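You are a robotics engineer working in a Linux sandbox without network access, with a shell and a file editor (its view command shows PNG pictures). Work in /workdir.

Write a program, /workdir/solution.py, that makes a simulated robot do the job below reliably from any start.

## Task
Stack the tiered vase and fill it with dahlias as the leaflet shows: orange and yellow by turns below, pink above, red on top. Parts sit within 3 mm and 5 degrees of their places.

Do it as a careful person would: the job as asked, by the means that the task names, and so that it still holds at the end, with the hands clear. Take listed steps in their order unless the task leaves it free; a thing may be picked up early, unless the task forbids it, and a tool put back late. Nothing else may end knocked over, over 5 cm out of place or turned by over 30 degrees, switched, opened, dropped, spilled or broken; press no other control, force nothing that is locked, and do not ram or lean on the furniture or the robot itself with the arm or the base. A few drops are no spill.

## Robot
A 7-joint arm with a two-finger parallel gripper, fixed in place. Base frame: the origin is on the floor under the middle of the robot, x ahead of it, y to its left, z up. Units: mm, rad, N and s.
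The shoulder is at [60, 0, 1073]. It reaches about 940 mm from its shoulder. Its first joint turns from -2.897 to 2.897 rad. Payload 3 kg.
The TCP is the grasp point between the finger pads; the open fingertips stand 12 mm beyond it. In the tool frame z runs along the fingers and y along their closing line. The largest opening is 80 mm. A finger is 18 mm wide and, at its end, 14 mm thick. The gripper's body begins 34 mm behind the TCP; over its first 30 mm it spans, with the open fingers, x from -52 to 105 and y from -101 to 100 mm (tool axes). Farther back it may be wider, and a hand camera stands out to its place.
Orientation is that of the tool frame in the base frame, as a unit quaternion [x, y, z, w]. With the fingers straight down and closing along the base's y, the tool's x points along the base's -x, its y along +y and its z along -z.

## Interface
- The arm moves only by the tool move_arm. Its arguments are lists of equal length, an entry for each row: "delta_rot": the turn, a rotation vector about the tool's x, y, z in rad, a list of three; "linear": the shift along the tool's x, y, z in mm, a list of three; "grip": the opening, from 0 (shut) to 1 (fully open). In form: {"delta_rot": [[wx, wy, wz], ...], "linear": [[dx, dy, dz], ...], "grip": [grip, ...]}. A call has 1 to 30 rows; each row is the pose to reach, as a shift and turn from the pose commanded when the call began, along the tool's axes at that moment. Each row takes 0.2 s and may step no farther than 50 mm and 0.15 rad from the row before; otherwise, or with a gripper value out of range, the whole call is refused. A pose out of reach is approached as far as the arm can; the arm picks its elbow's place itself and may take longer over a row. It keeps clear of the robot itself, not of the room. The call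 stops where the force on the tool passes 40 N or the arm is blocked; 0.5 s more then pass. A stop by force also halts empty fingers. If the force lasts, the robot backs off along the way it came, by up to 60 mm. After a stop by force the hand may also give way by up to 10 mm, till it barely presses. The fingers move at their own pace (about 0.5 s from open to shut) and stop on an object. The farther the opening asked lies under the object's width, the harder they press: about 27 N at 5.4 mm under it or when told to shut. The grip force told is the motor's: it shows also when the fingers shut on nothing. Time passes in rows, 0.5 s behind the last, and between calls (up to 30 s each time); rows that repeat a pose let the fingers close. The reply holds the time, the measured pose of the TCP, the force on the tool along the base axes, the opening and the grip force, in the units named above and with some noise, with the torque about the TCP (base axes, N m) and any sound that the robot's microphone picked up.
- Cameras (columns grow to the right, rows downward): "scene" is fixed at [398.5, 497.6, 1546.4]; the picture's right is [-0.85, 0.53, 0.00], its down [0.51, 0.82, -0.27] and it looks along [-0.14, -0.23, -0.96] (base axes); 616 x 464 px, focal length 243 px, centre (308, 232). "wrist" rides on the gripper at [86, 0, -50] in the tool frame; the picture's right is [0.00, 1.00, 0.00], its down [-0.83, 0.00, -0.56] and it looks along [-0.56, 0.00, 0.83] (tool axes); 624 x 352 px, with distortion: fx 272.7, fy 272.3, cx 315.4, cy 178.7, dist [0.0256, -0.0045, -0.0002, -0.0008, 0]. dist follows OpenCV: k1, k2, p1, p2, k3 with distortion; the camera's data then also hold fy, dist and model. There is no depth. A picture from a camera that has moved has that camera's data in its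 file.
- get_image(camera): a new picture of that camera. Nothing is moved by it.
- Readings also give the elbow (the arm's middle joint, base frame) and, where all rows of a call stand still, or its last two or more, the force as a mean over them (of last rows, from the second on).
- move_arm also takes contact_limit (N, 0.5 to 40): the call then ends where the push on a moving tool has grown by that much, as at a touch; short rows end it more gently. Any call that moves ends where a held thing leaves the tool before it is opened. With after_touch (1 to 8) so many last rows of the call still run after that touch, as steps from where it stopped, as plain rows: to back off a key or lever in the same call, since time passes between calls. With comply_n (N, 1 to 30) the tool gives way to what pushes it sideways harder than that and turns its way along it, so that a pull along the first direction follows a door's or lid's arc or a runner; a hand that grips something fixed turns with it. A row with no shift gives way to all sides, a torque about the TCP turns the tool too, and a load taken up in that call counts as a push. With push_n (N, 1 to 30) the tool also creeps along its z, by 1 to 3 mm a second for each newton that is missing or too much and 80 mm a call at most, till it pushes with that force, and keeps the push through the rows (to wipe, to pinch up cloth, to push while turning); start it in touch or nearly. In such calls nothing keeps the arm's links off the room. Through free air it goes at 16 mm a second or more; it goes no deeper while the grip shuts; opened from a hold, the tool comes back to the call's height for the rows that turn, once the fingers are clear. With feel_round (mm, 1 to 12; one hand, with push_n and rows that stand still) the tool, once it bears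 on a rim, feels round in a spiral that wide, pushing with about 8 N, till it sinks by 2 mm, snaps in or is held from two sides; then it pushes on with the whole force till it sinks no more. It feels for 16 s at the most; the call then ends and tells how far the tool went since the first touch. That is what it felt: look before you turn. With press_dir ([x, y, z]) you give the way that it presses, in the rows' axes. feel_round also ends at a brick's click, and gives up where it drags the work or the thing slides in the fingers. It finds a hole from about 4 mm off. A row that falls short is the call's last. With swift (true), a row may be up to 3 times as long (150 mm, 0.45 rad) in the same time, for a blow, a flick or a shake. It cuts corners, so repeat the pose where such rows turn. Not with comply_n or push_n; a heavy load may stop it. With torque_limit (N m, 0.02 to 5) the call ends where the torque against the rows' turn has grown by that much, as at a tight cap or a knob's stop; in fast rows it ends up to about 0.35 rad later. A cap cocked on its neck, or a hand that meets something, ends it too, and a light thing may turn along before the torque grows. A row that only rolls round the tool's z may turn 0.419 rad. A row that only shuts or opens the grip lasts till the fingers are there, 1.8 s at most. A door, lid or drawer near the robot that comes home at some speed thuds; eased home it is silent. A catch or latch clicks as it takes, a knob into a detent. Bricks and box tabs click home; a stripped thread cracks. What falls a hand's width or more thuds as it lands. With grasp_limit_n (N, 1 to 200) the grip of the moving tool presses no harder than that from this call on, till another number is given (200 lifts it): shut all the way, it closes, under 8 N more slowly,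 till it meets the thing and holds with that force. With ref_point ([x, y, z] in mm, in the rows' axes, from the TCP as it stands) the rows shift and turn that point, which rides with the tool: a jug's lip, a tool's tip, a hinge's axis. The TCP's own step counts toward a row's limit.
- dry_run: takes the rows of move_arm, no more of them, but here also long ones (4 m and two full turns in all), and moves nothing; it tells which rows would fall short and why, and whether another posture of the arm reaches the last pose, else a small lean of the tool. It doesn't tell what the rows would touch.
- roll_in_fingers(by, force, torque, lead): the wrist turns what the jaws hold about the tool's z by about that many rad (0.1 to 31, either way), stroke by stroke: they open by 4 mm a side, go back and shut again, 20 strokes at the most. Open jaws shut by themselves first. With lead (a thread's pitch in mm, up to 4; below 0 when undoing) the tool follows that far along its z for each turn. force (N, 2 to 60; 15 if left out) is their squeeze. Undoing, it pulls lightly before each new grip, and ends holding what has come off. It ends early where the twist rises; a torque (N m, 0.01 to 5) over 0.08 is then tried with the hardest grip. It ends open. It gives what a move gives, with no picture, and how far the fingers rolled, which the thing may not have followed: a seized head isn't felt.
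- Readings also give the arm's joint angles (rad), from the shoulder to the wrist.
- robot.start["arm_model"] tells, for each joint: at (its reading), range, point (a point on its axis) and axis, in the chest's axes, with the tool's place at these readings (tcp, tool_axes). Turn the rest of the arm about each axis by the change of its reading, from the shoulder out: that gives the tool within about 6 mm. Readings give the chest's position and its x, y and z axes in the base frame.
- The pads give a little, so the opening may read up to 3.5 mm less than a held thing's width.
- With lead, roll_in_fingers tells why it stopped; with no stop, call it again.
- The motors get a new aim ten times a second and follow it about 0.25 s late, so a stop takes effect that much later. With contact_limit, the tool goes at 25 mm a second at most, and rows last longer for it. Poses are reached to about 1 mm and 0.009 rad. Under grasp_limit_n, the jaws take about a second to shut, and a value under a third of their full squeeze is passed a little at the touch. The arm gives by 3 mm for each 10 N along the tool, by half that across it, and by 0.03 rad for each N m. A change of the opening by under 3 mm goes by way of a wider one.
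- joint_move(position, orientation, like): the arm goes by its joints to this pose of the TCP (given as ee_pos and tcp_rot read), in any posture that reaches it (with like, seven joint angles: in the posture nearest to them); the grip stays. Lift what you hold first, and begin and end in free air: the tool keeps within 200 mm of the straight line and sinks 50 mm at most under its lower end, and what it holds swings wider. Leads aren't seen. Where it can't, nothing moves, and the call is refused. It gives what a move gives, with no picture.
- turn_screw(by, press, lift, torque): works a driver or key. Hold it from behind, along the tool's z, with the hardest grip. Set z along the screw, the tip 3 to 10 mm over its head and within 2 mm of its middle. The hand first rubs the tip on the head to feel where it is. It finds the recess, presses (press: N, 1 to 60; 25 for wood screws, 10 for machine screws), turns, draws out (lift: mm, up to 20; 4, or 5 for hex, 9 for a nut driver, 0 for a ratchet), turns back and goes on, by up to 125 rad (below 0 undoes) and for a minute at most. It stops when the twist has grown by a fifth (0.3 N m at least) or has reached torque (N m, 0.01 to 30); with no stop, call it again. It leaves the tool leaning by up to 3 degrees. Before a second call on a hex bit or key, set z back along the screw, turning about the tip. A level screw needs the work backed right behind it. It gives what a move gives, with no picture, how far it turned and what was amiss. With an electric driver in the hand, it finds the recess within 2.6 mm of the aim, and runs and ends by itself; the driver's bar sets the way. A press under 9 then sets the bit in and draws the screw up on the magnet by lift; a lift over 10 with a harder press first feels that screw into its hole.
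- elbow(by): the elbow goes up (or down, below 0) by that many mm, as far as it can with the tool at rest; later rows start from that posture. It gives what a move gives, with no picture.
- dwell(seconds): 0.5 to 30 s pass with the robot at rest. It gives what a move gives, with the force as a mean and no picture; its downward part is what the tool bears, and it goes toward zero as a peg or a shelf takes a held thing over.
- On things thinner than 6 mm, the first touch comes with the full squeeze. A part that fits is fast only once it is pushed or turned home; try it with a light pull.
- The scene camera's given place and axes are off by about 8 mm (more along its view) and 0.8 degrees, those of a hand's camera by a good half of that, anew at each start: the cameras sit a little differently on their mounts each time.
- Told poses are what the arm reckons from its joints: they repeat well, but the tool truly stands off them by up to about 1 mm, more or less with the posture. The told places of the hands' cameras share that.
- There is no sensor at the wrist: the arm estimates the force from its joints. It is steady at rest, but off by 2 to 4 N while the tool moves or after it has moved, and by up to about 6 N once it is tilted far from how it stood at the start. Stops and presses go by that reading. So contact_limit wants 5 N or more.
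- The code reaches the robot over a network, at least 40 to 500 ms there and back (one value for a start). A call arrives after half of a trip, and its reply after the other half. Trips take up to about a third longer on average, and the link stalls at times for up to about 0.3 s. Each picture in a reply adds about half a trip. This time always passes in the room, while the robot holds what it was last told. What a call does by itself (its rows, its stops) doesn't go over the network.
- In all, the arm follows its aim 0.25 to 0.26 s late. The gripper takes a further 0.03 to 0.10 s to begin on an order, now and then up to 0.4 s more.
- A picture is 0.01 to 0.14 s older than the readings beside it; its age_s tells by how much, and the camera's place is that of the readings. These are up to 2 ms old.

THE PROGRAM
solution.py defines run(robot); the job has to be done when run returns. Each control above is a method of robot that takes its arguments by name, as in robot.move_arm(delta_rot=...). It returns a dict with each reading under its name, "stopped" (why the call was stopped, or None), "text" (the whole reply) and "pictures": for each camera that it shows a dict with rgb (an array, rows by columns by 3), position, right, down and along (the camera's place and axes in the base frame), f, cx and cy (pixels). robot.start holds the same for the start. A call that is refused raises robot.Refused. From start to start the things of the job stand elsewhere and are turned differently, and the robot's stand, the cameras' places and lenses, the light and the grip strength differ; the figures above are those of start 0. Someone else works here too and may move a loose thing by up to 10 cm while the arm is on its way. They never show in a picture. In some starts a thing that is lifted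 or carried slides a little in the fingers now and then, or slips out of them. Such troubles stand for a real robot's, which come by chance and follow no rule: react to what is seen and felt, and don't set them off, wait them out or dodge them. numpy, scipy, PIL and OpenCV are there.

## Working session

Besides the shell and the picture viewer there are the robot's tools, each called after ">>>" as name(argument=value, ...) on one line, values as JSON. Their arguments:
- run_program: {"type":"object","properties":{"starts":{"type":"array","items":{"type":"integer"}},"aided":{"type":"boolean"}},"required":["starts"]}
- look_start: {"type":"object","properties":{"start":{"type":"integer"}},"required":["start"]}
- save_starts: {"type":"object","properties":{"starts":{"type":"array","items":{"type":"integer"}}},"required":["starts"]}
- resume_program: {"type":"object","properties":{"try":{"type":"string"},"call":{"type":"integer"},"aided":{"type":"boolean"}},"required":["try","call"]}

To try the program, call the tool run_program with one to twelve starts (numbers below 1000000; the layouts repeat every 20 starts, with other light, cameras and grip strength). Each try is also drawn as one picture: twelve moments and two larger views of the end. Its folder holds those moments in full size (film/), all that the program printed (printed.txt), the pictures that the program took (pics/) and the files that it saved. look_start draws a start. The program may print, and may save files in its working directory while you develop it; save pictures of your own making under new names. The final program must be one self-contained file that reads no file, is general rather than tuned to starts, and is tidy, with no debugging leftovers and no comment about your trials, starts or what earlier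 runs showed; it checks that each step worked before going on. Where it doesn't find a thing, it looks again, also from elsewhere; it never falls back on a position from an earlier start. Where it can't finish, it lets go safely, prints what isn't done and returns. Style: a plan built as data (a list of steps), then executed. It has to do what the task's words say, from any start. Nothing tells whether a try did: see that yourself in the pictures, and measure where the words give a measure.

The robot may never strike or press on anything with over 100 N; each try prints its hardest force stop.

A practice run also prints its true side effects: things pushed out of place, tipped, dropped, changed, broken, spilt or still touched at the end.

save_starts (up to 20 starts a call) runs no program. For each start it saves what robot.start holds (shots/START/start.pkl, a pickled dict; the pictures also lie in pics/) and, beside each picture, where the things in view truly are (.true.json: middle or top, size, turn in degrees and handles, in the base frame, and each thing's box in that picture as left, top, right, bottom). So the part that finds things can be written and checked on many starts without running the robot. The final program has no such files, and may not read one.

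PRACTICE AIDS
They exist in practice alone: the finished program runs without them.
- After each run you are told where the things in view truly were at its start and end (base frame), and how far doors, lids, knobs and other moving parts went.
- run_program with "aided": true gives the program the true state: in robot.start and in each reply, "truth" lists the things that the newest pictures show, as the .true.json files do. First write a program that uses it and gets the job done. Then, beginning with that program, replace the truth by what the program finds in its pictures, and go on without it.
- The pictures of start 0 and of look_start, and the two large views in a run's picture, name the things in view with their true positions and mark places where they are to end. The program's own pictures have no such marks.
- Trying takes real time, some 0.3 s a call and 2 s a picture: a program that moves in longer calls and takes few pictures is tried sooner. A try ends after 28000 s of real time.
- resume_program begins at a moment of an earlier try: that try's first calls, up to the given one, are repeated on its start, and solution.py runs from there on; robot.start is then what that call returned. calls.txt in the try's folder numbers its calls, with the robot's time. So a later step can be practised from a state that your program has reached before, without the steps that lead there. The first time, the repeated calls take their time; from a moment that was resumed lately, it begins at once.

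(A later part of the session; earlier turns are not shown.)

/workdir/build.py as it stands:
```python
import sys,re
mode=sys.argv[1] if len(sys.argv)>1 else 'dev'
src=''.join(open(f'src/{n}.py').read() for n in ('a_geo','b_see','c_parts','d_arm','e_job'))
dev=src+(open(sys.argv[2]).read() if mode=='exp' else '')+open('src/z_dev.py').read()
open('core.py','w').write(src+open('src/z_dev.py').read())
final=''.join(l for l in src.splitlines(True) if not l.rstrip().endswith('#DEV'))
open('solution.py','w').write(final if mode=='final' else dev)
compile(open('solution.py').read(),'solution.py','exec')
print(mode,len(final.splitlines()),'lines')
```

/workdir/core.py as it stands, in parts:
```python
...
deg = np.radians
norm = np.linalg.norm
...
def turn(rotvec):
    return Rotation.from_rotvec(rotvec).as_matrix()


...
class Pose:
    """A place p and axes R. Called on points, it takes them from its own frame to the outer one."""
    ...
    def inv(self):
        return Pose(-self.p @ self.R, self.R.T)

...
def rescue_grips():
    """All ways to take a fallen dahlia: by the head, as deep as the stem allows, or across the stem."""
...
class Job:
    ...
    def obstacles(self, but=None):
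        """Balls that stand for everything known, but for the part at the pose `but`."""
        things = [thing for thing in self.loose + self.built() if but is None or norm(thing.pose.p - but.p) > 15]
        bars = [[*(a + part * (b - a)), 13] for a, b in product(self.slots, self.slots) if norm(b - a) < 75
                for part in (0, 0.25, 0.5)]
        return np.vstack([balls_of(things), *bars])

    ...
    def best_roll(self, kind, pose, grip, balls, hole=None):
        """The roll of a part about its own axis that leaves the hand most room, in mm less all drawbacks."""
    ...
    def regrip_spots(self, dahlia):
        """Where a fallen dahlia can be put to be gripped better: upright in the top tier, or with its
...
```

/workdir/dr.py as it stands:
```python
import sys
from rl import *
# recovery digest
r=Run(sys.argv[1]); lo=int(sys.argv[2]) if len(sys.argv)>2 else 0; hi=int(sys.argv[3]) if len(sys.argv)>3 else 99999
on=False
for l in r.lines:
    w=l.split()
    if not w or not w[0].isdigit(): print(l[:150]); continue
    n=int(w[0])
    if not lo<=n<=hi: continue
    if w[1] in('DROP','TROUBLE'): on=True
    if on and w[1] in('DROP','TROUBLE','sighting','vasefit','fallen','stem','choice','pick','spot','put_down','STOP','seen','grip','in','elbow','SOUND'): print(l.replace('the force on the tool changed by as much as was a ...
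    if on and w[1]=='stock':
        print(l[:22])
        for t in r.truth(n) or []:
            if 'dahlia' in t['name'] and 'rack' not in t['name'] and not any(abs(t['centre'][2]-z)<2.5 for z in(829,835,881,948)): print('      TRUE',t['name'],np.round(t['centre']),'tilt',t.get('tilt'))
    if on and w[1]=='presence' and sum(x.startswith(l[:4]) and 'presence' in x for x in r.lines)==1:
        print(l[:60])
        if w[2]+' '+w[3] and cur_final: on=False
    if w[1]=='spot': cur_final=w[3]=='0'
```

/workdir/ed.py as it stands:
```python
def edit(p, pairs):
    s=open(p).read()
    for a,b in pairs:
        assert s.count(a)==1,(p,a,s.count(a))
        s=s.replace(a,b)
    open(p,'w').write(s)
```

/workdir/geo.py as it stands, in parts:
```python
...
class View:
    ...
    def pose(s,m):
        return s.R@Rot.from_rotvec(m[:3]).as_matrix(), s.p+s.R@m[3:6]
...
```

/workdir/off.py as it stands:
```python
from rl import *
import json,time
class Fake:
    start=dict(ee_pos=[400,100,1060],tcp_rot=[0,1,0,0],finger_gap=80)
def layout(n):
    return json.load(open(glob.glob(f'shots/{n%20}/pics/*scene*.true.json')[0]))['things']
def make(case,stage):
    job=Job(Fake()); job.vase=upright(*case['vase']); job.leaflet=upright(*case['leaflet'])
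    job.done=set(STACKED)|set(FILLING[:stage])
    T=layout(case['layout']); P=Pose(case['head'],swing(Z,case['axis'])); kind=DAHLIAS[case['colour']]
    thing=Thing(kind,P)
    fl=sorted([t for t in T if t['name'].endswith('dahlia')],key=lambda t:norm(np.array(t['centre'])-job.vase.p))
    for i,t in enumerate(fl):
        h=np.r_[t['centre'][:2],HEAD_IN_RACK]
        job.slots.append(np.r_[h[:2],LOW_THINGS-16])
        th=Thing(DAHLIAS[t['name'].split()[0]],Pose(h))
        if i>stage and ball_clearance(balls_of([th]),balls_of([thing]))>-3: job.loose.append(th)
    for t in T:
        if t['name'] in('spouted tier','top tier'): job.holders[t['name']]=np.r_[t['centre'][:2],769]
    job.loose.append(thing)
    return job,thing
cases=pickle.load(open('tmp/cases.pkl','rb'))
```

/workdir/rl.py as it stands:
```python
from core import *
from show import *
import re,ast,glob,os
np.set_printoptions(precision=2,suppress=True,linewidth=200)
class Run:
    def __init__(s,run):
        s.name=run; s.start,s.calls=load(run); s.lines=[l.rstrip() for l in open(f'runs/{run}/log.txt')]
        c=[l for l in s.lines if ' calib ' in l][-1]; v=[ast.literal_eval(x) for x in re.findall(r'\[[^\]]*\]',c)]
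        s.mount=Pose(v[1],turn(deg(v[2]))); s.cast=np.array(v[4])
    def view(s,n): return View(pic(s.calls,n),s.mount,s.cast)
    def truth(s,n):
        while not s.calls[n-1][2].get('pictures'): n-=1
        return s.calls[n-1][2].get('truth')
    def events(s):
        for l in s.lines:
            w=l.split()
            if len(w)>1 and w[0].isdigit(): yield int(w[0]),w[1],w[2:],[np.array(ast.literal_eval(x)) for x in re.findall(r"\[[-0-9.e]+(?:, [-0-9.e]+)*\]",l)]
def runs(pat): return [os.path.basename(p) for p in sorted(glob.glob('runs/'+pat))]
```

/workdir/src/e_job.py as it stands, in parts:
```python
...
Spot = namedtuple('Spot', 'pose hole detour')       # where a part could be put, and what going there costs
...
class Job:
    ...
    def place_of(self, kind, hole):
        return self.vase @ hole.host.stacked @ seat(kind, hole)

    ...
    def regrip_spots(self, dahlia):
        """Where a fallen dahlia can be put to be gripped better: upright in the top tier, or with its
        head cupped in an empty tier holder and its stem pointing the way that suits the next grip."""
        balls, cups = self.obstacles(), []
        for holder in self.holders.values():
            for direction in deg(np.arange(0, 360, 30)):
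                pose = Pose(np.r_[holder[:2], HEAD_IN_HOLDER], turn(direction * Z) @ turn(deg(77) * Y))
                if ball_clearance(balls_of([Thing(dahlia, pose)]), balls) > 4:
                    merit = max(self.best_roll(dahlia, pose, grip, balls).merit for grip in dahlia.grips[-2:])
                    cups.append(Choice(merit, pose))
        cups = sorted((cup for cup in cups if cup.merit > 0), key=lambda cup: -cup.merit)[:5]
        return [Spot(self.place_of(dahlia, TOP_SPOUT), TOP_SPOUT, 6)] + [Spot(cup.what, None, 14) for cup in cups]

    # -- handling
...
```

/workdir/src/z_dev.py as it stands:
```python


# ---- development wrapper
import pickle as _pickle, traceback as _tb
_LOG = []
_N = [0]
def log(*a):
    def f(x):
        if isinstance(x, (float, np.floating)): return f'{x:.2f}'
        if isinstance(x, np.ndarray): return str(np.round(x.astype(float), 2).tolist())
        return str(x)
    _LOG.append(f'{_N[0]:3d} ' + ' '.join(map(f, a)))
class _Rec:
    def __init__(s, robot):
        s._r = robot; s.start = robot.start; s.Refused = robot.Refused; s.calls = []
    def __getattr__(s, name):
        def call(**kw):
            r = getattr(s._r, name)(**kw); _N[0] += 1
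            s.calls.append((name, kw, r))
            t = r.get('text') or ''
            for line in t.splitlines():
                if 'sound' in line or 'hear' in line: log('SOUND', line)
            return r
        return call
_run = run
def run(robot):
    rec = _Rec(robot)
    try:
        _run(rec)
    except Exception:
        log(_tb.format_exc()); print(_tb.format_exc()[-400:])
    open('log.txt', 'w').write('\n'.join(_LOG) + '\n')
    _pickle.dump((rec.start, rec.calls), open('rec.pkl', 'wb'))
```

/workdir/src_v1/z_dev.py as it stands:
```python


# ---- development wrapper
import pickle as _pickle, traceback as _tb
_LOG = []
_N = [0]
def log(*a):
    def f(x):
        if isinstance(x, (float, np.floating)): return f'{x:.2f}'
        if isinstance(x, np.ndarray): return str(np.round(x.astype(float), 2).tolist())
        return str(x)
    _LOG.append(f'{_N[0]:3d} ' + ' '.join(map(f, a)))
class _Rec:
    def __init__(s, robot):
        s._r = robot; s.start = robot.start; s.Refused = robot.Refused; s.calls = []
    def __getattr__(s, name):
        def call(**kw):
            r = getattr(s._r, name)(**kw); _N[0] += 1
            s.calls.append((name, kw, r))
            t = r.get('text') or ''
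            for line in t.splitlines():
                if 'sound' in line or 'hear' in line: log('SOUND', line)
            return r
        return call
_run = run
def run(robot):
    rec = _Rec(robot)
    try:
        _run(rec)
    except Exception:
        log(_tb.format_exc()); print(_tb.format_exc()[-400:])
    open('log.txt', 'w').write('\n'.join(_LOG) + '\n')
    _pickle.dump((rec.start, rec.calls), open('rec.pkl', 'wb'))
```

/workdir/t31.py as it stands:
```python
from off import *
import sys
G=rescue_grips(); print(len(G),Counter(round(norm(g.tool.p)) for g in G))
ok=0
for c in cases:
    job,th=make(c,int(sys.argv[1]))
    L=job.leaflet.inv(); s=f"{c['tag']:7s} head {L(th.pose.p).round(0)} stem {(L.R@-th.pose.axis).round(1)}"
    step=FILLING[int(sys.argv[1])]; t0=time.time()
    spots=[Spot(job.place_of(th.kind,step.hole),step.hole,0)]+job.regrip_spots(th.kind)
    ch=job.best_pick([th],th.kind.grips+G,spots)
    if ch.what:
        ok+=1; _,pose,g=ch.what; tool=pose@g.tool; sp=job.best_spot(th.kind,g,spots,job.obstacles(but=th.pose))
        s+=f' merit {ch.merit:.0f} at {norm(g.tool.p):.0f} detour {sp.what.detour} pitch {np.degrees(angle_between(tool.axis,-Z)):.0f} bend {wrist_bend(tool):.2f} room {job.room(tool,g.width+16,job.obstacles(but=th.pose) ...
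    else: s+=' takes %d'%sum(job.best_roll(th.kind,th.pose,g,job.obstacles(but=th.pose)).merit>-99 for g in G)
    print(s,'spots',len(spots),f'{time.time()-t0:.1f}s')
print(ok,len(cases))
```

```bash
cd /workdir && cat > t35.py <<'E'
from off import *
import sys
G=rescue_grips()
for c in cases:
    if c['tag'] not in sys.argv[2:]: continue
    job,th=make(c,int(sys.argv[1]))
    L=job.leaflet.inv(); print(f"{c['tag']:7s} head {L(th.pose.p).round(0)} stem {(L.R@-th.pose.axis).round(1)}", 'vase',L(job.vase.p).round())
    spots=job.regrip_spots(th.kind); balls=job.obstacles(but=th.pose)
    print('  cups',[(L(s.pose.p).round().tolist(),(L.R@-s.pose.axis).round(1).tolist()) for s in spots[1:]])
    for g in G:
        m=job.best_roll(th.kind,th.pose,g,balls).merit
        if m>-99: print('   stem in tool',(-g.tool.R[2]).round(2),'at',round(norm(g.tool.p)),'merit %.0f'%m, [round(max(-99,job.best_roll(th.kind,s.pose,g,balls).merit)) for s in spots[1:]])
E
python t35.py 4 16/136 16/157 0/197 0/237
```

```text
0/197   head [163. -31.  19.] stem [0.4 0.1 0.9] vase [   0. -127.   -0.]
  cups [([-225.0, -176.0, 38.0], [0.5, -0.8, -0.2]), ([180.0, -221.0, 38.0], [-0.8, -0.5, -0.2]), ([-225.0, -176.0, 38.0], [-0.5, -0.9, -0.2]), ([-225.0, -176.0, 38.0], [0.0, -1.0, -0.2]), ([180.0, -221.0, 38.0], [-1.0, -0.0, -0.2])]
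   stem in tool [ 0.87 -0.   -0.5 ] at 88 merit 6 [-99, -99, -99, -99, -99]
   stem in tool [-0.87  0.   -0.5 ] at 88 merit -4 [-99, -99, -99, -99, -99]
   stem in tool [ 0.71 -0.   -0.71] at 45 merit 13 [-99, -99, -99, -99, -99]
   stem in tool [ 0.71 -0.   -0.71] at 88 merit 16 [-99, -99, -99, -99, -99]
   stem in tool [-0.71  0.   -0.71] at 88 merit 17 [-99, -99, -99, -99, -99]
   stem in tool [ 0.5  -0.   -0.87] at 88 merit 16 [-99, -99, -99, -99, -99]
   stem in tool [-0.5   0.   -0.87] at 88 merit 18 [-99, -99, -99, -99, -99]
0/237   head [-102. -135.   21.] stem [-0.7  0.6  0.5] vase [   0. -127.   -0.]
  cups [([180.0, -221.0, 38.0], [-0.8, -0.5, -0.2]), ([-225.0, -176.0, 38.0], [-0.5, -0.9, -0.2]), ([-225.0, -176.0, 38.0], [0.0, -1.0, -0.2]), ([180.0, -221.0, 38.0], [-1.0, -0.0, -0.2]), ([180.0, -221.0, 38.0], [-0.9, 0.5, -0.2])]
   stem in tool [-0.87  0.   -0.5 ] at 88 merit 2 [-99, -99, -99, -99, -99]
   stem in tool [-0.71  0.   -0.71] at 88 merit 14 [-99, -99, -99, -99, -99]
   stem in tool [-0.5   0.   -0.87] at 88 merit 15 [-99, -99, -99, -99, -99]
   stem in tool [-0.26  0.   -0.97] at 88 merit 15 [-99, -99, -99, -99, -99]
16/136  head [-236. -121.   28.] stem [-0.  -0.5  0.9] vase [   0. -157.    0.]
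  cups [([183.0, -209.0, 37.0], [-0.5, -0.9, -0.2]), ([183.0, -209.0, 37.0], [-0.9, 0.5, -0.2]), ([183.0, -209.0, 37.0], [-1.0, -0.0, -0.2]), ([183.0, -209.0, 37.0], [-0.8, -0.5, -0.2])]
   stem in tool [ 0.97 -0.   -0.26] at 45 merit 3 [-99, -99, -99, -99]
   stem in tool [ 0.97 -0.   -0.26] at 88 merit 14 [-99, -99, -99, -99]
   stem in tool [-0.97  0.   -0.26] at 45 merit 1 [-99, -99, -99, -99]
   stem in tool [-0.97  0.   -0.26] at 88 merit 13 [-99, -99, -99, -99]
   stem in tool [ 0.87 -0.   -0.5 ] at 45 merit 14 [-99, -99, -99, -99]
   stem in tool [ 0.87 -0.   -0.5 ] at 88 merit 15 [-99, -99, -99, -99]
   stem in tool [-0.87  0.   -0.5 ] at 45 merit 12 [-99, -99, -99, -99]
   stem in tool [-0.87  0.   -0.5 ] at 88 merit 14 [-99, -99, -99, -99]
   stem in tool [ 0.71 -0.   -0.71] at 45 merit 14 [-99, -99, -99, -99]
   stem in tool [ 0.71 -0.   -0.71] at 88 merit 15 [-99, -99, -99, -99]
   stem in tool [ 0.61  0.35 -0.71] at 8 merit 13 [-99, -99, -99, -99]
   stem in tool [-0.71  0.   -0.71] at 88 merit 14 [-99, -99, -99, -99]
   stem in tool [ 0.61 -0.35 -0.71] at 8 merit 14 [-99, -99, -99, -99]
   stem in tool [ 0.5  -0.   -0.87] at 88 merit 15 [-99, -99, -99, -99]
   stem in tool [-0.5   0.   -0.87] at 88 merit 15 [-99, -99, -99, -99]
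   stem in tool [ 0.26 -0.   -0.97] at 88 merit 9 [-99, -99, -99, -99]
   stem in tool [-0.26  0.   -0.97] at 88 merit 8 [-99, -99, -99, -99]
16/157  head [ 258. -203.   27.] stem [ 0.3 -0.4  0.8] vase [   0. -157.    0.]
  cups [([-235.0, -196.0, 37.0], [0.5, -0.8, -0.2]), ([-235.0, -196.0, 37.0], [0.0, -1.0, -0.2]), ([-235.0, -196.0, 37.0], [-0.8, -0.5, -0.2]), ([-235.0, -196.0, 37.0], [-0.5, -0.9, -0.2])]
   stem in tool [ 1. -0.  0.] at 45 merit 3 [-99, -99, -99, -99]
   stem in tool [ 1. -0.  0.] at 88 merit 16 [-99, -99, -99, -99]
   stem in tool [ 0.97 -0.   -0.26] at 45 merit 8 [-99, -99, -99, -99]
   stem in tool [ 0.97 -0.   -0.26] at 88 merit 17 [-99, -99, -99, -99]
   stem in tool [-0.97  0.   -0.26] at 45 merit 3 [-99, -99, -99, -99]
   stem in tool [-0.97  0.   -0.26] at 88 merit 14 [-99, -99, -99, -99]
   stem in tool [ 0.87 -0.   -0.5 ] at 45 merit 8 [-99, -99, -99, -99]
   stem in tool [ 0.87 -0.   -0.5 ] at 88 merit 17 [-99, -99, -99, -99]
   stem in tool [-0.87  0.   -0.5 ] at 45 merit 4 [-99, -99, -99, -99]
   stem in tool [-0.87  0.   -0.5 ] at 88 merit 16 [-99, -99, -99, -99]
   stem in tool [ 0.71 -0.   -0.71] at 45 merit 10 [-99, -99, -99, -99]
   stem in tool [ 0.71 -0.   -0.71] at 88 merit 17 [-99, -99, -99, -99]
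   stem in tool [-0.71  0.   -0.71] at 88 merit 16 [-99, -99, -99, -99]
   stem in tool [ 0.61 -0.35 -0.71] at 8 merit 14 [-99, -99, -99, -99]
   stem in tool [ 0.5  -0.   -0.87] at 88 merit 16 [-99, -99, -99, -99]
   stem in tool [-0.5   0.   -0.87] at 88 merit 16 [-99, -99, -99, -99]
   stem in tool [ 0.26 -0.   -0.97] at 88 merit 14 [-99, -99, -99, -99]
   stem in tool [-0.26  0.   -0.97] at 88 merit 15 [-99, -99, -99, -99]
   stem in tool [ 0. -0. -1.] at 88 merit 14 [-99, -99, -99, -99]
   stem in tool [-0.  0. -1.] at 88 merit 14 [-99, -99, -99, -99]
```

```bash
cd /workdir && python - <<'E'
from ed import edit
edit('src/e_job.py',[("""        return [Spot(self.place_of(dahlia, TOP_SPOUT), TOP_SPOUT, 6)] + [Spot(cup.what, None, 14) for cup in cups]
""","""        spots = [Spot(cup.what @ Pose(R=turn(deg(raised) * Y)), None, 14 + raised / 2)
                 for cup in cups for raised in (0, 20, 40)]
        return [Spot(self.place_of(dahlia, TOP_SPOUT), TOP_SPOUT, 6)] + spots
""")])
E
python build.py dev && python t31.py 4 | cut -c1-140; python t31.py 8 | tail -1; python t31.py 0 | tail -1
```

```text
dev 1413 lines
109 Counter({0: 69, 88: 15, 45: 9, 12: 6, 16: 6, 8: 4})
0/75    head [-171.  -21.   20.] stem [ 1.   0.1 -0.2] merit -8 at 12 detour 14.0 pitch 8 bend 0.47 room 10 spots 17 1.2s
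0/95    head [-146. -187.   21.] stem [-0.2  1.  -0.1] merit -3 at 12 detour 14.0 pitch 9 bend 0.13 room 12 spots 17 1.7s
0/115   head [ 131. -107.   24.] stem [-0.3  0.9 -0.2] merit -12 at 16 detour 14.0 pitch 22 bend 1.38 room 3 spots 17 1.1s
0/157   head [162. -86.  23.] stem [-0.9  0.3 -0.2] merit 6 at 0 detour 6 pitch 38 bend 1.20 room 14 spots 17 1.2s
0/177   head [120. -42.  18.] stem [-1.  -0.2 -0.2] takes 0 spots 17 1.5s
0/197   head [163. -31.  19.] stem [0.4 0.1 0.9] merit -23 at 88 detour 24.0 pitch 36 bend 0.10 room 17 spots 17 1.2s
0/217   head [-77. -24.  18.] stem [ 0.9  0.4 -0.2] takes 0 spots 17 1.6s
0/237   head [-102. -135.   21.] stem [-0.7  0.6  0.5] merit -25 at 88 detour 34.0 pitch 29 bend 0.14 room 6 spots 17 1.1s
1/75    head [262. -76.  18.] stem [0.6 0.8 0. ] merit -8 at 0 detour 14.0 pitch 1 bend 0.94 room 9 spots 17 1.6s
1/96    head [-219.  -56.   23.] stem [ 0.9  0.4 -0. ] merit -4 at 0 detour 14.0 pitch 15 bend 0.11 room 10 spots 17 1.7s
1/156   head [ 98. -87.  22.] stem [0.1 1.  0.1] takes 0 spots 17 1.4s
1/176   head [229.  63.  20.] stem [ 0.5 -0.9 -0.1] takes 0 spots 17 1.1s
1/217   head [ -92. -279.   19.] stem [-1.   0.1 -0.2] merit -2 at 12 detour 14.0 pitch 5 bend 0.31 room 6 spots 17 1.8s
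1/237   head [-110. -249.   19.] stem [ 0.9 -0.3  0. ] merit -6 at 16 detour 14.0 pitch 2 bend 0.30 room 5 spots 17 1.2s
16/116  head [ -74. -250.   21.] stem [0.8 0.4 0.4] takes 0 spots 17 1.6s
16/136  head [-236. -121.   28.] stem [-0.  -0.5  0.9] merit -17 at 88 detour 24.0 pitch 45 bend 1.57 room 22 spots 14 2.1s
16/157  head [ 258. -203.   27.] stem [ 0.3 -0.4  0.8] merit -19 at 88 detour 24.0 pitch 56 bend 0.83 room 32 spots 14 2.1s
16/177  head [ 102. -140.   19.] stem [-0.4  0.9  0. ] takes 0 spots 17 1.5s
16/217  head [ -45. -258.   21.] stem [0.6 0.7 0.4] takes 0 spots 17 1.4s
16/217  head [ -84. -272.   21.] stem [ 0.8 -0.6 -0.1] merit -6 at 16 detour 14.0 pitch 10 bend 0.09 room 11 spots 17 1.4s
16/237  head [-110.  -47.   19.] stem [ 0.9 -0.3  0.1] takes 0 spots 17 1.6s
2/75    head [ -15. -234.   18.] stem [ 0.1 -1.   0. ] merit -9 at 45 detour 14.0 pitch 18 bend 0.76 room 7 spots 8 1.3s
2/157   head [114. -26.  15.] stem [0.9 0.3 0.1] takes 0 spots 8 1.3s
2/177   head [111. -68.  25.] stem [-0.9  0.3 -0.2] takes 0 spots 8 1.5s
2/197   head [ 116. -264.   17.] stem [ 0.4 -0.9 -0.2] merit -3 at 0 detour 14.0 pitch 6 bend 0.53 room 5 spots 8 1.8s
2/237   head [-115. -149.   23.] stem [-0.1  0.5  0.9] takes 0 spots 5 1.2s
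2/237   head [-358.  126.   24.] stem [-0.1  1.  -0.1] merit -14 at 0 detour 14.0 pitch 28 bend 0.48 room 7 spots 8 0.9s
7/211   head [-100.  -24.   18.] stem [ 1.  -0.1  0.1] takes 0 spots 11 1.4s
8/93    head [-147. -289.   18.] stem [0.1 0.9 0.5] merit -15 at 45 detour 24.0 pitch 29 bend 0.23 room 10 spots 14 1.8s
8/306   head [380. -23.  19.] stem [0.1 1.  0. ] takes 0 spots 17 1.1s
8/450   head [150. -79.  19.] stem [ 1.  -0.1 -0.1] merit -15 at 0 detour 24.0 pitch 25 bend 0.69 room 5 spots 17 1.4s
18 31
15 31
24 31
```

```bash
cd /workdir && sed -i 's/^_CFG = .*/_CFG = dict(p_flower=0.5, p_tier=0.0, seed=2, most=5)/' x_slip.py && python build.py exp x_slip.py && ls runs | tail -3
```

```text
exp 1413 lines
016_start20006
017_start7
017_start8
```

>>> run_program(starts=[9,11,13], aided=true)

```text
start 9: the program ran to its end; ended at 1410 s after 692 calls; force stops 0; side effects: none; picture: runs/018_start9/film.png
truly, at the start (base frame, mm): tiered vase middle [272.0, 534.0, 793.0], turned -11.0 degrees; spouted tier middle [78.0, 484.0, 811.0], turned 1.0 degrees; top tier middle [478.0, 466.0, 798.0], turned 4.0 degrees; orange dahlia middle [547.0, 533.0, 829.0], turned 4.0 degrees; yellow dahlia middle [-122.0, 453.0, 829.0], turned 1.0 degrees; orange dahlia middle [-58.0, 544.0, 829.0], turned 1.0 degrees; yellow dahlia middle [622.0, 452.0, 829.0], turned 4.0 degrees; orange dahlia middle [688.0, 458.0, 829.0], turned 4.0 degrees; yellow dahlia middle [-124.0, 543.0, 829.0], turned 1.0 degrees; pink dahlia middle [8.0, 545.0, 829.0], turned 1.0 degrees; pink dahlia middle [-55.0, 457.0, 829.0], turned 1.0 degrees; pink dahlia middle [679.0, 543.0, 829.0], turned 4.0 degrees; pink dahlia middle [554.0, 444.0, 829.0], turned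 4.0 degrees; red dahlia middle [615.0, 542.0, 829.0], turned 4.0 degrees; short dahlia rack middle [576.0, 493.0, 781.0], turned 4.0 degrees
truly, at the end (base frame, mm): tiered vase middle [272.0, 534.0, 793.0], turned -11.0 degrees; spouted tier middle [273.0, 534.0, 842.0], turned -101.0 degrees; top tier middle [273.0, 534.0, 903.0], turned 123.0 degrees; orange dahlia middle [358.0, 517.0, 835.0], turned -16.0 degrees; yellow dahlia middle [187.0, 551.0, 835.0], turned -139.0 degrees; orange dahlia middle [244.0, 617.0, 835.0], turned -79.0 degrees; yellow dahlia middle [329.0, 599.0, 835.0], turned 43.0 degrees; orange dahlia middle [215.0, 469.0, 835.0], turned -46.0 degrees; yellow dahlia middle [458.0, 429.0, 785.0], turned 25.0 degrees; pink dahlia middle [314.0, 562.0, 881.0], turned 14.0 degrees; pink dahlia middle [231.0, 505.0, 881.0], turned -104.0 degrees; pink dahlia middle [301.0, 492.0, 881.0], turned 107.0 degrees; pink dahlia middle [244.0, 575.0, 881.0], turned -123.0 degrees; red dahlia middle [271.0, 534.0, 948.0], turned 14.0 degrees; short dahlia rack middle [577.0, 491.0, 781.0], turned 5.0 degrees; leaflet middle [263.0, 776.0, 893.0], turned -2.0 degrees
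orange dahlia into lower spout 1: let go for practice
yellow dahlia into lower spout 4: let go for practice
orange dahlia into lower spout 5: let go for practice
yellow dahlia into lower spout 6: no yellow dahlia is to be seen where the hand can get at it
yellow dahlia into lower spout 6: no yellow dahlia is to be seen where the hand can get at it
yellow dahlia into lower spout 6: no yellow dahlia is to be seen where the hand can get at it
pink dahlia into upper spout 1: let go for practice
pink dahlia into upper spout 2: the fingers did not get round the pink dahlia
look the table over: the views of the vase do not agree
yellow dahlia into lower spout 6: the fingers did not get round the yellow dahlia
yellow dahlia into lower spout 6: the fingers did not get round the yellow dahlia
Not done: yellow dahlia into lower spout 6; check the finished vase

start 11: the program ran to its end; ended at 1255 s after 693 calls; force stops 0; side effects: none; picture: runs/018_start11/film.png
truly, at the start (base frame, mm): tiered vase middle [593.0, 224.0, 793.0], turned -54.0 degrees; spouted tier middle [388.0, 326.0, 811.0], turned -35.0 degrees; top tier middle [671.0, -3.0, 798.0], turned -46.0 degrees; orange dahlia middle [767.0, -13.0, 829.0], turned -46.0 degrees; yellow dahlia middle [207.0, 417.0, 829.0], turned -35.0 degrees; orange dahlia middle [313.0, 453.0, 829.0], turned -35.0 degrees; yellow dahlia middle [752.0, -123.0, 829.0], turned -46.0 degrees; orange dahlia middle [798.0, -170.0, 829.0], turned -46.0 degrees; yellow dahlia middle [258.0, 491.0, 829.0], turned -35.0 degrees; pink dahlia middle [367.0, 416.0, 829.0], turned -35.0 degrees; pink dahlia middle [265.0, 381.0, 829.0], turned -35.0 degrees; pink dahlia middle [859.0, -109.0, 829.0], turned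 -46.0 degrees; pink dahlia middle [702.0, -75.0, 829.0], turned -46.0 degrees; red dahlia middle [818.0, -60.0, 829.0], turned -46.0 degrees; long dahlia rack middle [330.0, 390.0, 781.0], turned -35.0 degrees; leaflet middle [763.0, 377.0, 893.0], turned -46.0 degrees
truly, at the end (base frame, mm): tiered vase middle [593.0, 224.0, 793.0], turned -54.0 degrees; spouted tier middle [593.0, 224.0, 842.0], turned -144.0 degrees; top tier middle [593.0, 224.0, 903.0], turned 80.0 degrees; orange dahlia middle [644.0, 153.0, 835.0], turned 82.0 degrees; yellow dahlia middle [542.0, 294.0, 835.0], turned -53.0 degrees; orange dahlia middle [630.0, 302.0, 835.0], turned -118.0 degrees; yellow dahlia middle [874.0, 176.0, 780.0], turned -47.0 degrees; orange dahlia middle [716.0, -71.0, 807.0], turned -138.0 degrees; yellow dahlia middle [680.0, 233.0, 835.0], turned 21.0 degrees; pink dahlia middle [310.0, 602.0, 773.0], turned -72.0 degrees; pink dahlia middle [265.0, 381.0, 829.0], turned -35.0 degrees; pink dahlia middle [859.0, -109.0, 829.0], turned -46.0 degrees; pink dahlia middle [643.0, 216.0, 881.0], turned -96.0 degrees; red dahlia middle [812.0, -61.0, 829.0], turned -46.0 degrees; leaflet middle [763.0, 377.0, 893.0], turned -46.0 degrees; dinner candle middle [562.0, 541.0, 771.0], turned -132.0 degrees
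truly, parts that move: spray bottle trigger turns from 0 (shut) to 20 (open) degrees: -0 at the start, -0 to -0 on the way, -0 at the end
yellow dahlia into lower spout 2: let go for practice
orange dahlia into lower spout 5: let go for practice
orange dahlia into lower spout 5: the orange dahlia is no longer where it was
orange dahlia into lower spout 5: the orange dahlia is no longer where it was
yellow dahlia into lower spout 6: no yellow dahlia is to be seen where the hand can get at it
yellow dahlia into lower spout 6: no yellow dahlia is to be seen where the hand can get at it
yellow dahlia into lower spout 6: no yellow dahlia is to be seen where the hand can get at it
pink dahlia into upper spout 2: let go for practice
pink dahlia into upper spout 2: the fingers did not get round the pink dahlia
look the table over: the arm stopped on its way: out of reach
look the table over: the arm stopped on its way: out of reach
look the table over: the arm stopped on its way: out of reach
look the table over: the arm stopped on its way: out of reach
look the table over: the arm stopped on its way: out of reach
Not done: look the table over; orange dahlia into lower spout 5; yellow dahlia into lower spout 6; pink dahlia into upper spout 2; pink dahlia into upper spout 3; pink dahlia into upper spout 4; red dahlia on top; check the finished vase

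start 13: the program ran to its end; ended at 2240 s after 1290 calls; force stops 0; side effects: dahlia on the floor; picture: runs/018_start13/film.png
truly, at the start (base frame, mm): tiered vase middle [281.0, 559.0, 793.0], turned -13.0 degrees; spouted tier middle [91.0, 501.0, 811.0], turned 0.0 degrees; top tier middle [467.0, 468.0, 798.0], turned -1.0 degrees; orange dahlia middle [542.0, 530.0, 829.0], turned -1.0 degrees; yellow dahlia middle [-110.0, 474.0, 829.0], turned 0.0 degrees; orange dahlia middle [-43.0, 564.0, 829.0], turned 0.0 degrees; yellow dahlia middle [609.0, 442.0, 829.0], turned -1.0 degrees; orange dahlia middle [676.0, 442.0, 829.0], turned -1.0 degrees; yellow dahlia middle [-110.0, 564.0, 829.0], turned 0.0 degrees; pink dahlia middle [23.0, 564.0, 829.0], turned 0.0 degrees; pink dahlia middle [-42.0, 477.0, 829.0], turned 0.0 degrees; pink dahlia middle [675.0, 528.0, 829.0], turned -1.0 degrees; pink dahlia middle [541.0, 440.0, 829.0], turned -1.0 degrees; red dahlia middle [611.0, 533.0, 829.0], turned -1.0 degrees; short dahlia rack middle [568.0, 487.0, 781.0], turned -1.0 degrees; leaflet middle [280.0, 800.0, 893.0], turned 0.0 degrees
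truly, at the end (base frame, mm): tiered vase middle [281.0, 559.0, 793.0], turned -13.0 degrees; spouted tier middle [281.0, 560.0, 842.0], turned -103.0 degrees; top tier middle [280.0, 560.0, 903.0], turned 107.0 degrees; orange dahlia middle [366.0, 541.0, 835.0], turned 7.0 degrees; yellow dahlia middle [117.0, 468.0, 787.0], turned -130.0 degrees; orange dahlia middle [255.0, 642.0, 835.0], turned -68.0 degrees; yellow dahlia middle [340.0, 623.0, 835.0], turned 46.0 degrees; orange dahlia middle [281.0, 563.0, 948.0], turned 124.0 degrees; yellow dahlia middle [196.0, 578.0, 835.0], turned -23.0 degrees; pink dahlia middle [254.0, 602.0, 881.0], turned -67.0 degrees; pink dahlia middle [283.0, 104.0, 13.0], turned -119.0 degrees; pink dahlia middle [238.0, 533.0, 881.0], turned 122.0 degrees; pink dahlia middle [323.0, 587.0, 881.0], turned -57.0 degrees; red dahlia middle [599.0, 944.0, 773.0], turned 169.0 degrees; leaflet middle [280.0, 800.0, 893.0], turned 0.0 degrees
truly, parts that move: spray bottle trigger turns from 0 (shut) to 20 (open) degrees: -0 at the start, -0 to -0 on the way, -0 at the end
orange dahlia into lower spout 5: let go for practice
orange dahlia into lower spout 5: no orange dahlia is to be seen where the hand can get at it
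orange dahlia into lower spout 5: no orange dahlia is to be seen where the hand can get at it
yellow dahlia into lower spout 6: let go for practice
yellow dahlia into lower spout 6: no yellow dahlia is to be seen where the hand can get at it
yellow dahlia into lower spout 6: no yellow dahlia is to be seen where the hand can get at it
pink dahlia into upper spout 3: let go for practice
pink dahlia into upper spout 4: no pink dahlia is to be seen where the hand can get at it
pink dahlia into upper spout 4: no pink dahlia is to be seen where the hand can get at it
pink dahlia into upper spout 4: no pink dahlia is to be seen where the hand can get at it
red dahlia on top: let go for practice
red dahlia on top: no red dahlia is to be seen where the hand can get at it
red dahlia on top: no red dahlia is to be seen where the hand can get at it
orange dahlia into lower spout 5: no orange dahlia is to be seen where the hand can get at it
orange dahlia into lower spout 5: no orange dahlia is to be seen where the hand can get at it
yellow dahlia into lower spout 6: the fingers did not get round the yellow dahlia
yellow dahlia into lower spout 6: the fingers did not get round the yellow dahlia
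pink dahlia into upper spout 4: no pink dahlia is to be seen where the hand can get at it
pink dahlia into upper spout 4: no pink dahlia is to be seen where the hand can get at it
red dahlia on top: no red dahlia is to be seen where the hand can get at it
red dahlia on top: no red dahlia is to be seen where the hand can get at it
Not done: orange dahlia into lower spout 5; yellow dahlia into lower spout 6; pink dahlia into upper spout 4; red dahlia on top; check the finished vase
```

```bash
cd /workdir && python dr.py 018_start9
```

```text
 63 DROP orange dahlia into lower spout 1 [221.31, -148.17, 164.67]
 63 TROUBLE orange dahlia into lower spout 1 let go for practice
 69 sighting 1.44 [275.6, 537.04, 759.3] 52.00
 77 vasefit 0.93 [-2.63, -3.21, 0.22]
 91     stem 1.80 [-0.94, -0.3, -0.18]
 91 fallen orange dahlia 0.88 [537.03, 614.09, 778.72] [0.94, 0.3, 0.18]
 91 stock 4 88.68 [276
      TRUE orange dahlia [500. 602. 773.] tilt 80
 91 choice orange dahlia into lower spout 1 -7.06 17
 91 pick orange dahlia [537.03, 614.09, 778.72] roll -136.54 stem [0.48, -0.84, 0.26] at [0.0, 0.0, 12.0] axis [-0.14, 0.17, -0.98] bend 0.93
 94   seen [536.7, 613.93, 778.75] [-0.34, -0.16, 0.04] 0.85
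 97   grip 39.40 [0.33, -0.23, 11.81] [0.5, -0.2, 0.3]
 98 spot 0.97 14.00
 98 put_down [478.03, 465.4, 797.5] [0.0, 0.97, 0.22] axis [0.48, -0.06, -0.88]
108     stem 1.93 [-0.03, -0.95, -0.3]
108 fallen orange dahlia 0.90 [478.92, 462.48, 793.89] [0.03, 0.95, 0.3]
108 choice orange dahlia into lower spout 1 9.55 8
108 pick orange dahlia [478.92, 462.48, 793.89] roll -3.37 stem [0.53, -0.0, 0.85] at [0.0, 0.0, 0.0] axis [-0.03, -0.65, -0.76] bend 1.52
110   seen [478.61, 462.48, 793.84] [-0.31, -0.0, -0.05] 0.95
113   grip 40.00 [0.34, 0.38, 0.25] [1.0, -1.1, 0.1]
115 spot 16.64 0
123   in [0.9, 0.14, 0.06] [-0.2, -0.9, 1.4] [0.78, 0.771, 0.056, 1.515, 0.63, 1.548, -2.567]
126     presence orange dahlia 0.97 [-1.66, -0.61, -1.07]
171 DROP yellow dahlia into lower spout 4 [-332.69, -133.98, 226.7]
171 TROUBLE yellow dahlia into lower spout 4 let go for practice
177 sighting 1.47 [276.07, 540.15, 759.48] 44.00
185 vasefit 0.89 [-3.12, -6.17, 0.06]
203     stem 1.84 [0.76, 0.65, 0.05]
203 fallen yellow dahlia 0.97 [-161.69, 788.62, 777.78] [-0.76, -0.65, -0.05]
203 stock 6 88.68 [276
      TRUE yellow dahlia [-133.  815.  780.] tilt 90
203 choice yellow dahlia into lower spout 4 8.23 8
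203 pick yellow dahlia [-122.22, 450.24, 869.0] roll -7.03 stem [-0.0, -0.0, 1.0] at [0.0, 0.0, 0.0] axis [0.0, 0.0, -1.0] bend 0.52
205   seen [-120.93, 449.68, 868.93] [1.28, -0.57, -0.07] 1.00
208   grip 40.00 [-0.86, 0.17, -0.24] [-0.3, -0.8, 1.5]
210 spot 15.09 0
218   in [0.12, 0.01, -0.09] [-0.3, -1.6, 1.5] [1.696, 0.361, -0.291, 2.173, -0.257, 0.625, 1.471]
221     presence yellow dahlia 1.00 [-1.47, 0.49, -1.21]
230 DROP orange dahlia into lower spout 5 [407.52, -206.18, 160.06]
230 TROUBLE orange dahlia into lower spout 5 let go for practice
236 sighting 1.45 [275.87, 540.11, 759.8] 44.00
244 vasefit 0.88 [-2.83, -6.16, -0.33]
258     stem 1.79 [0.76, 0.65, 0.05]
258 fallen yellow dahlia 0.95 [-161.76, 788.48, 777.73] [-0.76, -0.65, -0.05]
258 stock 4 88.68 [276
      TRUE yellow dahlia [-133.  815.  780.] tilt 90
258 choice orange dahlia into lower spout 5 0.52 1
258 pick orange dahlia [689.44, 463.55, 869.0] roll 58.63 stem [-0.14, -0.0, 0.99] at [0.0, 0.0, 0.0] axis [0.11, -0.09, -0.99] bend 1.06
261   seen [689.63, 463.27, 868.93] [0.2, -0.29, -0.07] 1.00
264   grip 39.10 [-0.08, -0.35, 0.67] [-0.1, -0.6, -0.5]
266 spot 16.64 0
274 STOP stopped in row 6:  [208.8, 461.1, 874.3] [-0.05, -0.31, 0.51] [0.0, -0.0, 0.0] [-0.1, -0.7, 0.3] 39.10 [0.761, 0.164, 0.482, 2.505, -0.869, 0.429, 0.476]
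274   in [-0.16, 0.51, -0.02] [-0.1, -0.7, 0.3] [0.761, 0.164, 0.482, 2.505, -0.869, 0.429, 0.476]
277     presence orange dahlia 1.00 [-0.96, -0.14, -1.1]
277 TROUBLE yellow dahlia into lower spout 6 no yellow dahlia is to be seen where the hand can get at it
282 sighting 1.40 [278.99, 540.57, 759.61] 44.00
290 vasefit 0.91 [-6.09, -6.64, -0.24]
304     stem 1.82 [0.76, 0.65, 0.05]
304 fallen yellow dahlia 0.91 [-161.7, 788.86, 777.04] [-0.76, -0.65, -0.05]
304 stock 4 88.68 [276
      TRUE yellow dahlia [-133.  815.  780.] tilt 90
304 choice yellow dahlia into lower spout 6 -inf 2
304 TROUBLE yellow dahlia into lower spout 6 no yellow dahlia is to be seen where the hand can get at it
309 sighting 1.40 [275.9, 539.93, 759.37] 44.00
317 vasefit 0.86 [-2.87, -6.17, 0.38]
335     stem 1.81 [0.76, 0.65, 0.05]
335 fallen yellow dahlia 0.97 [-161.38, 788.76, 777.2] [-0.76, -0.65, -0.05]
335 stock 6 88.68 [276
      TRUE yellow dahlia [-133.  815.  780.] tilt 90
335 choice yellow dahlia into lower spout 6 -inf 2
335 TROUBLE yellow dahlia into lower spout 6 no yellow dahlia is to be seen where the hand can get at it
340 sighting 1.45 [276.03, 539.77, 759.75] 44.00
348 vasefit 0.88 [-3.14, -5.93, 0.03]
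362     stem 1.76 [0.76, 0.65, 0.05]
362 fallen yellow dahlia 0.93 [-161.64, 788.63, 777.12] [-0.76, -0.65, -0.05]
362 stock 4 88.68 [276
      TRUE yellow dahlia [-133.  815.  780.] tilt 90
362 choice pink dahlia into upper spout 1 9.24 1
362 pick pink dahlia [558.57, 440.5, 869.0] roll 3.54 stem [-0.0, -0.0, 1.0] at [0.0, 0.0, 0.0] axis [0.0, 0.0, -1.0] bend 0.80
364   seen [558.11, 439.21, 868.93] [-0.46, -1.29, -0.07] 1.00
367   grip 40.00 [-0.41, -0.01, 0.07] [0.2, -1.4, 0.5]
369 spot 14.85 0
371 DROP pink dahlia into upper spout 1 [215.22, -181.91, 184.65]
371 TROUBLE pink dahlia into upper spout 1 let go for practice
377 sighting 1.41 [275.89, 539.84, 759.78] 44.00
385 vasefit 0.91 [-3.03, -6.03, -0.26]
401     stem 1.81 [0.76, 0.65, 0.05]
401 fallen yellow dahlia 0.92 [-161.4, 788.8, 777.2] [-0.76, -0.65, -0.05]
407     stem 2.05 [0.35, -0.35, 0.87]
407 fallen pink dahlia 0.88 [603.91, 484.58, 787.53] [-0.35, 0.35, -0.87]
407 stock 5 88.68 [276
      TRUE pink dahlia [617. 471. 822.] tilt 150
407 choice pink dahlia into upper spout 1 -28.04 14
407 pick pink dahlia [603.91, 484.58, 787.53] roll 62.24 stem [0.87, -0.0, -0.5] at [-76.21, 0.0, 44.0] axis [0.49, -0.19, -0.85] bend 0.51
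409   seen [603.65, 484.95, 787.51] [-0.26, 0.37, -0.02] 0.80
412   grip 4.70 [-76.38, -0.29, 44.67] [1.3, 0.0, 0.1]
413 spot -16.64 34.00
413 put_down [478.03, 465.4, 797.5] [0.45, 0.77, -0.45] axis [0.3, -0.08, -0.95]
423     stem 2.07 [-0.46, -0.82, 0.34]
423 fallen pink dahlia 0.83 [476.7, 465.4, 795.58] [0.46, 0.82, -0.34]
423 choice pink dahlia into upper spout 1 7.87 2
423 pick pink dahlia [9.59, 543.29, 869.0] roll 59.70 stem [-0.0, -0.0, 1.0] at [0.0, 0.0, 0.0] axis [0.0, 0.0, -1.0] bend 0.60
425   seen [10.23, 542.58, 868.89] [0.64, -0.71, -0.11] 1.00
428   grip 39.40 [0.1, -0.79, -0.38] [1.2, -0.2, 0.4]
430 spot 14.36 0
438   in [-0.82, -0.24, 1.07] [1.9, 0.0, 2.2] [0.513, 0.672, 0.744, 1.66, -0.382, 1.244, -2.372]
441     presence pink dahlia 1.00 [0.4, -0.19, 0.13]
463 TROUBLE pink dahlia into upper spout 2 the fingers did not get round the pink dahlia
468 sighting 1.38 [278.83, 540.01, 759.27] 24.00
476 vasefit 0.10 [-12.83, 8.16, -0.12]
476 TROUBLE look the table over the views of the vase do not agree
481 sighting 1.42 [275.83, 540.01, 759.27] 44.00
489 vasefit 0.86 [-2.82, -6.17, 0.07]
503     stem 1.78 [0.76, 0.65, 0.05]
503 fallen yellow dahlia 0.93 [-161.52, 788.72, 777.08] [-0.76, -0.65, -0.05]
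509     stem 2.00 [0.7, -0.69, -0.18]
509 fallen pink dahlia 0.85 [79.26, 481.24, 790.24] [-0.7, 0.69, 0.18]
509 stock 4 88.68 [276
      TRUE yellow dahlia [-133.  815.  780.] tilt 90
      TRUE pink dahlia [106. 455. 786.] tilt 81
509 choice pink dahlia into upper spout 2 -4.77 14
509 pick pink dahlia [79.26, 481.24, 790.24] roll 123.76 stem [-0.48, 0.84, 0.26] at [0.0, 0.0, 12.0] axis [0.01, -0.11, -0.99] bend 0.52
511   seen [78.5, 480.19, 790.26] [-0.76, -1.05, 0.02] 1.00
514   grip 39.70 [0.33, 0.38, 11.89] [0.1, -0.6, 0.0]
515 spot 3.42 14.00
515 put_down [478.03, 465.4, 797.5] [0.97, 0.0, 0.22] axis [-0.04, 0.17, -0.98]
525     stem 1.70 [-0.97, 0.0, -0.24]
525 fallen pink dahlia 0.89 [477.91, 462.36, 793.12] [0.97, -0.0, 0.24]
525 choice pink dahlia into upper spout 2 -1.45 5
525 pick pink dahlia [477.91, 462.36, 793.12] roll -92.98 stem [0.71, -0.0, 0.71] at [0.0, 0.0, 0.0] axis [-0.52, 0.0, -0.85] bend 1.21
527   seen [478.42, 462.55, 793.09] [0.51, 0.19, -0.03] 0.85
530   grip 40.00 [-0.49, 0.35, 0.18] [-0.6, -0.8, 0.5]
532 spot 11.61 6
540   in [-0.14, 0.55, -0.03] [1.2, -0.4, 0.9] [0.737, 0.094, 0.377, 2.293, 1.141, 0.607, -1.892]
543     presence pink dahlia 1.00 [0.65, -3.01, -2.57]
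543 choice pink dahlia into upper spout 2 14.10 1
543 pick pink dahlia [272.82, 533.95, 988.65] roll -4.29 stem [-0.0, -0.0, 1.0] at [0.0, 0.0, 0.0] axis [0.0, -0.0, -1.0] bend 0.90
545   seen [274.29, 528.08, 988.57] [1.46, -5.87, -0.07] 1.00
548   grip 40.00 [-0.05, 0.53, 0.33] [0.1, 0.6, 0.6]
550 spot 15.81 0
558   in [0.15, -0.14, 1.17] [1.2, -0.5, 3.0] [0.997, 0.489, 0.375, 1.792, -0.44, 1.141, -0.574]
561     presence pink dahlia 1.00 [0.38, 0.38, 1.08]
638 TROUBLE yellow dahlia into lower spout 6 the fingers did not get round the yellow dahlia
643 sighting 1.14 [282.11, 534.16, 758.82] 32.00
651 vasefit 0.68 [-9.09, -0.28, 0.52]
661     stem 1.87 [-0.53, -0.81, -0.24]
661 fallen yellow dahlia 0.93 [478.83, 459.83, 792.77] [0.53, 0.81, 0.24]
661 stock 2 88.68 [276
      TRUE yellow dahlia [458. 429. 785.] tilt 74
661 choice yellow dahlia into lower spout 6 -2.93 11
661 pick yellow dahlia [478.83, 459.83, 792.77] roll -39.22 stem [0.71, -0.0, 0.71] at [0.0, 0.0, 0.0] axis [-0.21, -0.48, -0.85] bend 1.41
663   seen [479.53, 460.22, 792.73] [0.7, 0.39, -0.04] 0.93
665 STOP stopped in row 15:  [480.4, 461.9, 798.1] [-1.13, 0.4, 5.57] [0.0, 0.0, -0.0] [1.0, -0.5, 1.6] 56.10 [0.799, 0.929, 0.108, 1.326, -0.23, 1.433, 0.052]
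665   grip 56.10 [-1.13, 0.4, 5.57] [1.0, -0.5, 1.6]
667 TROUBLE yellow dahlia into lower spout 6 the fingers did not get round the yellow dahlia
672 sighting 1.15 [279.03, 536.89, 759.33] 32.00
680 vasefit 0.68 [-6.07, -3.01, 0.29]
690     stem 1.87 [-0.53, -0.81, -0.25]
690 fallen yellow dahlia 0.92 [478.92, 460.04, 793.12] [0.53, 0.81, 0.25]
690 stock 2 88.68 [276
      TRUE yellow dahlia [458. 429. 785.] tilt 74
```

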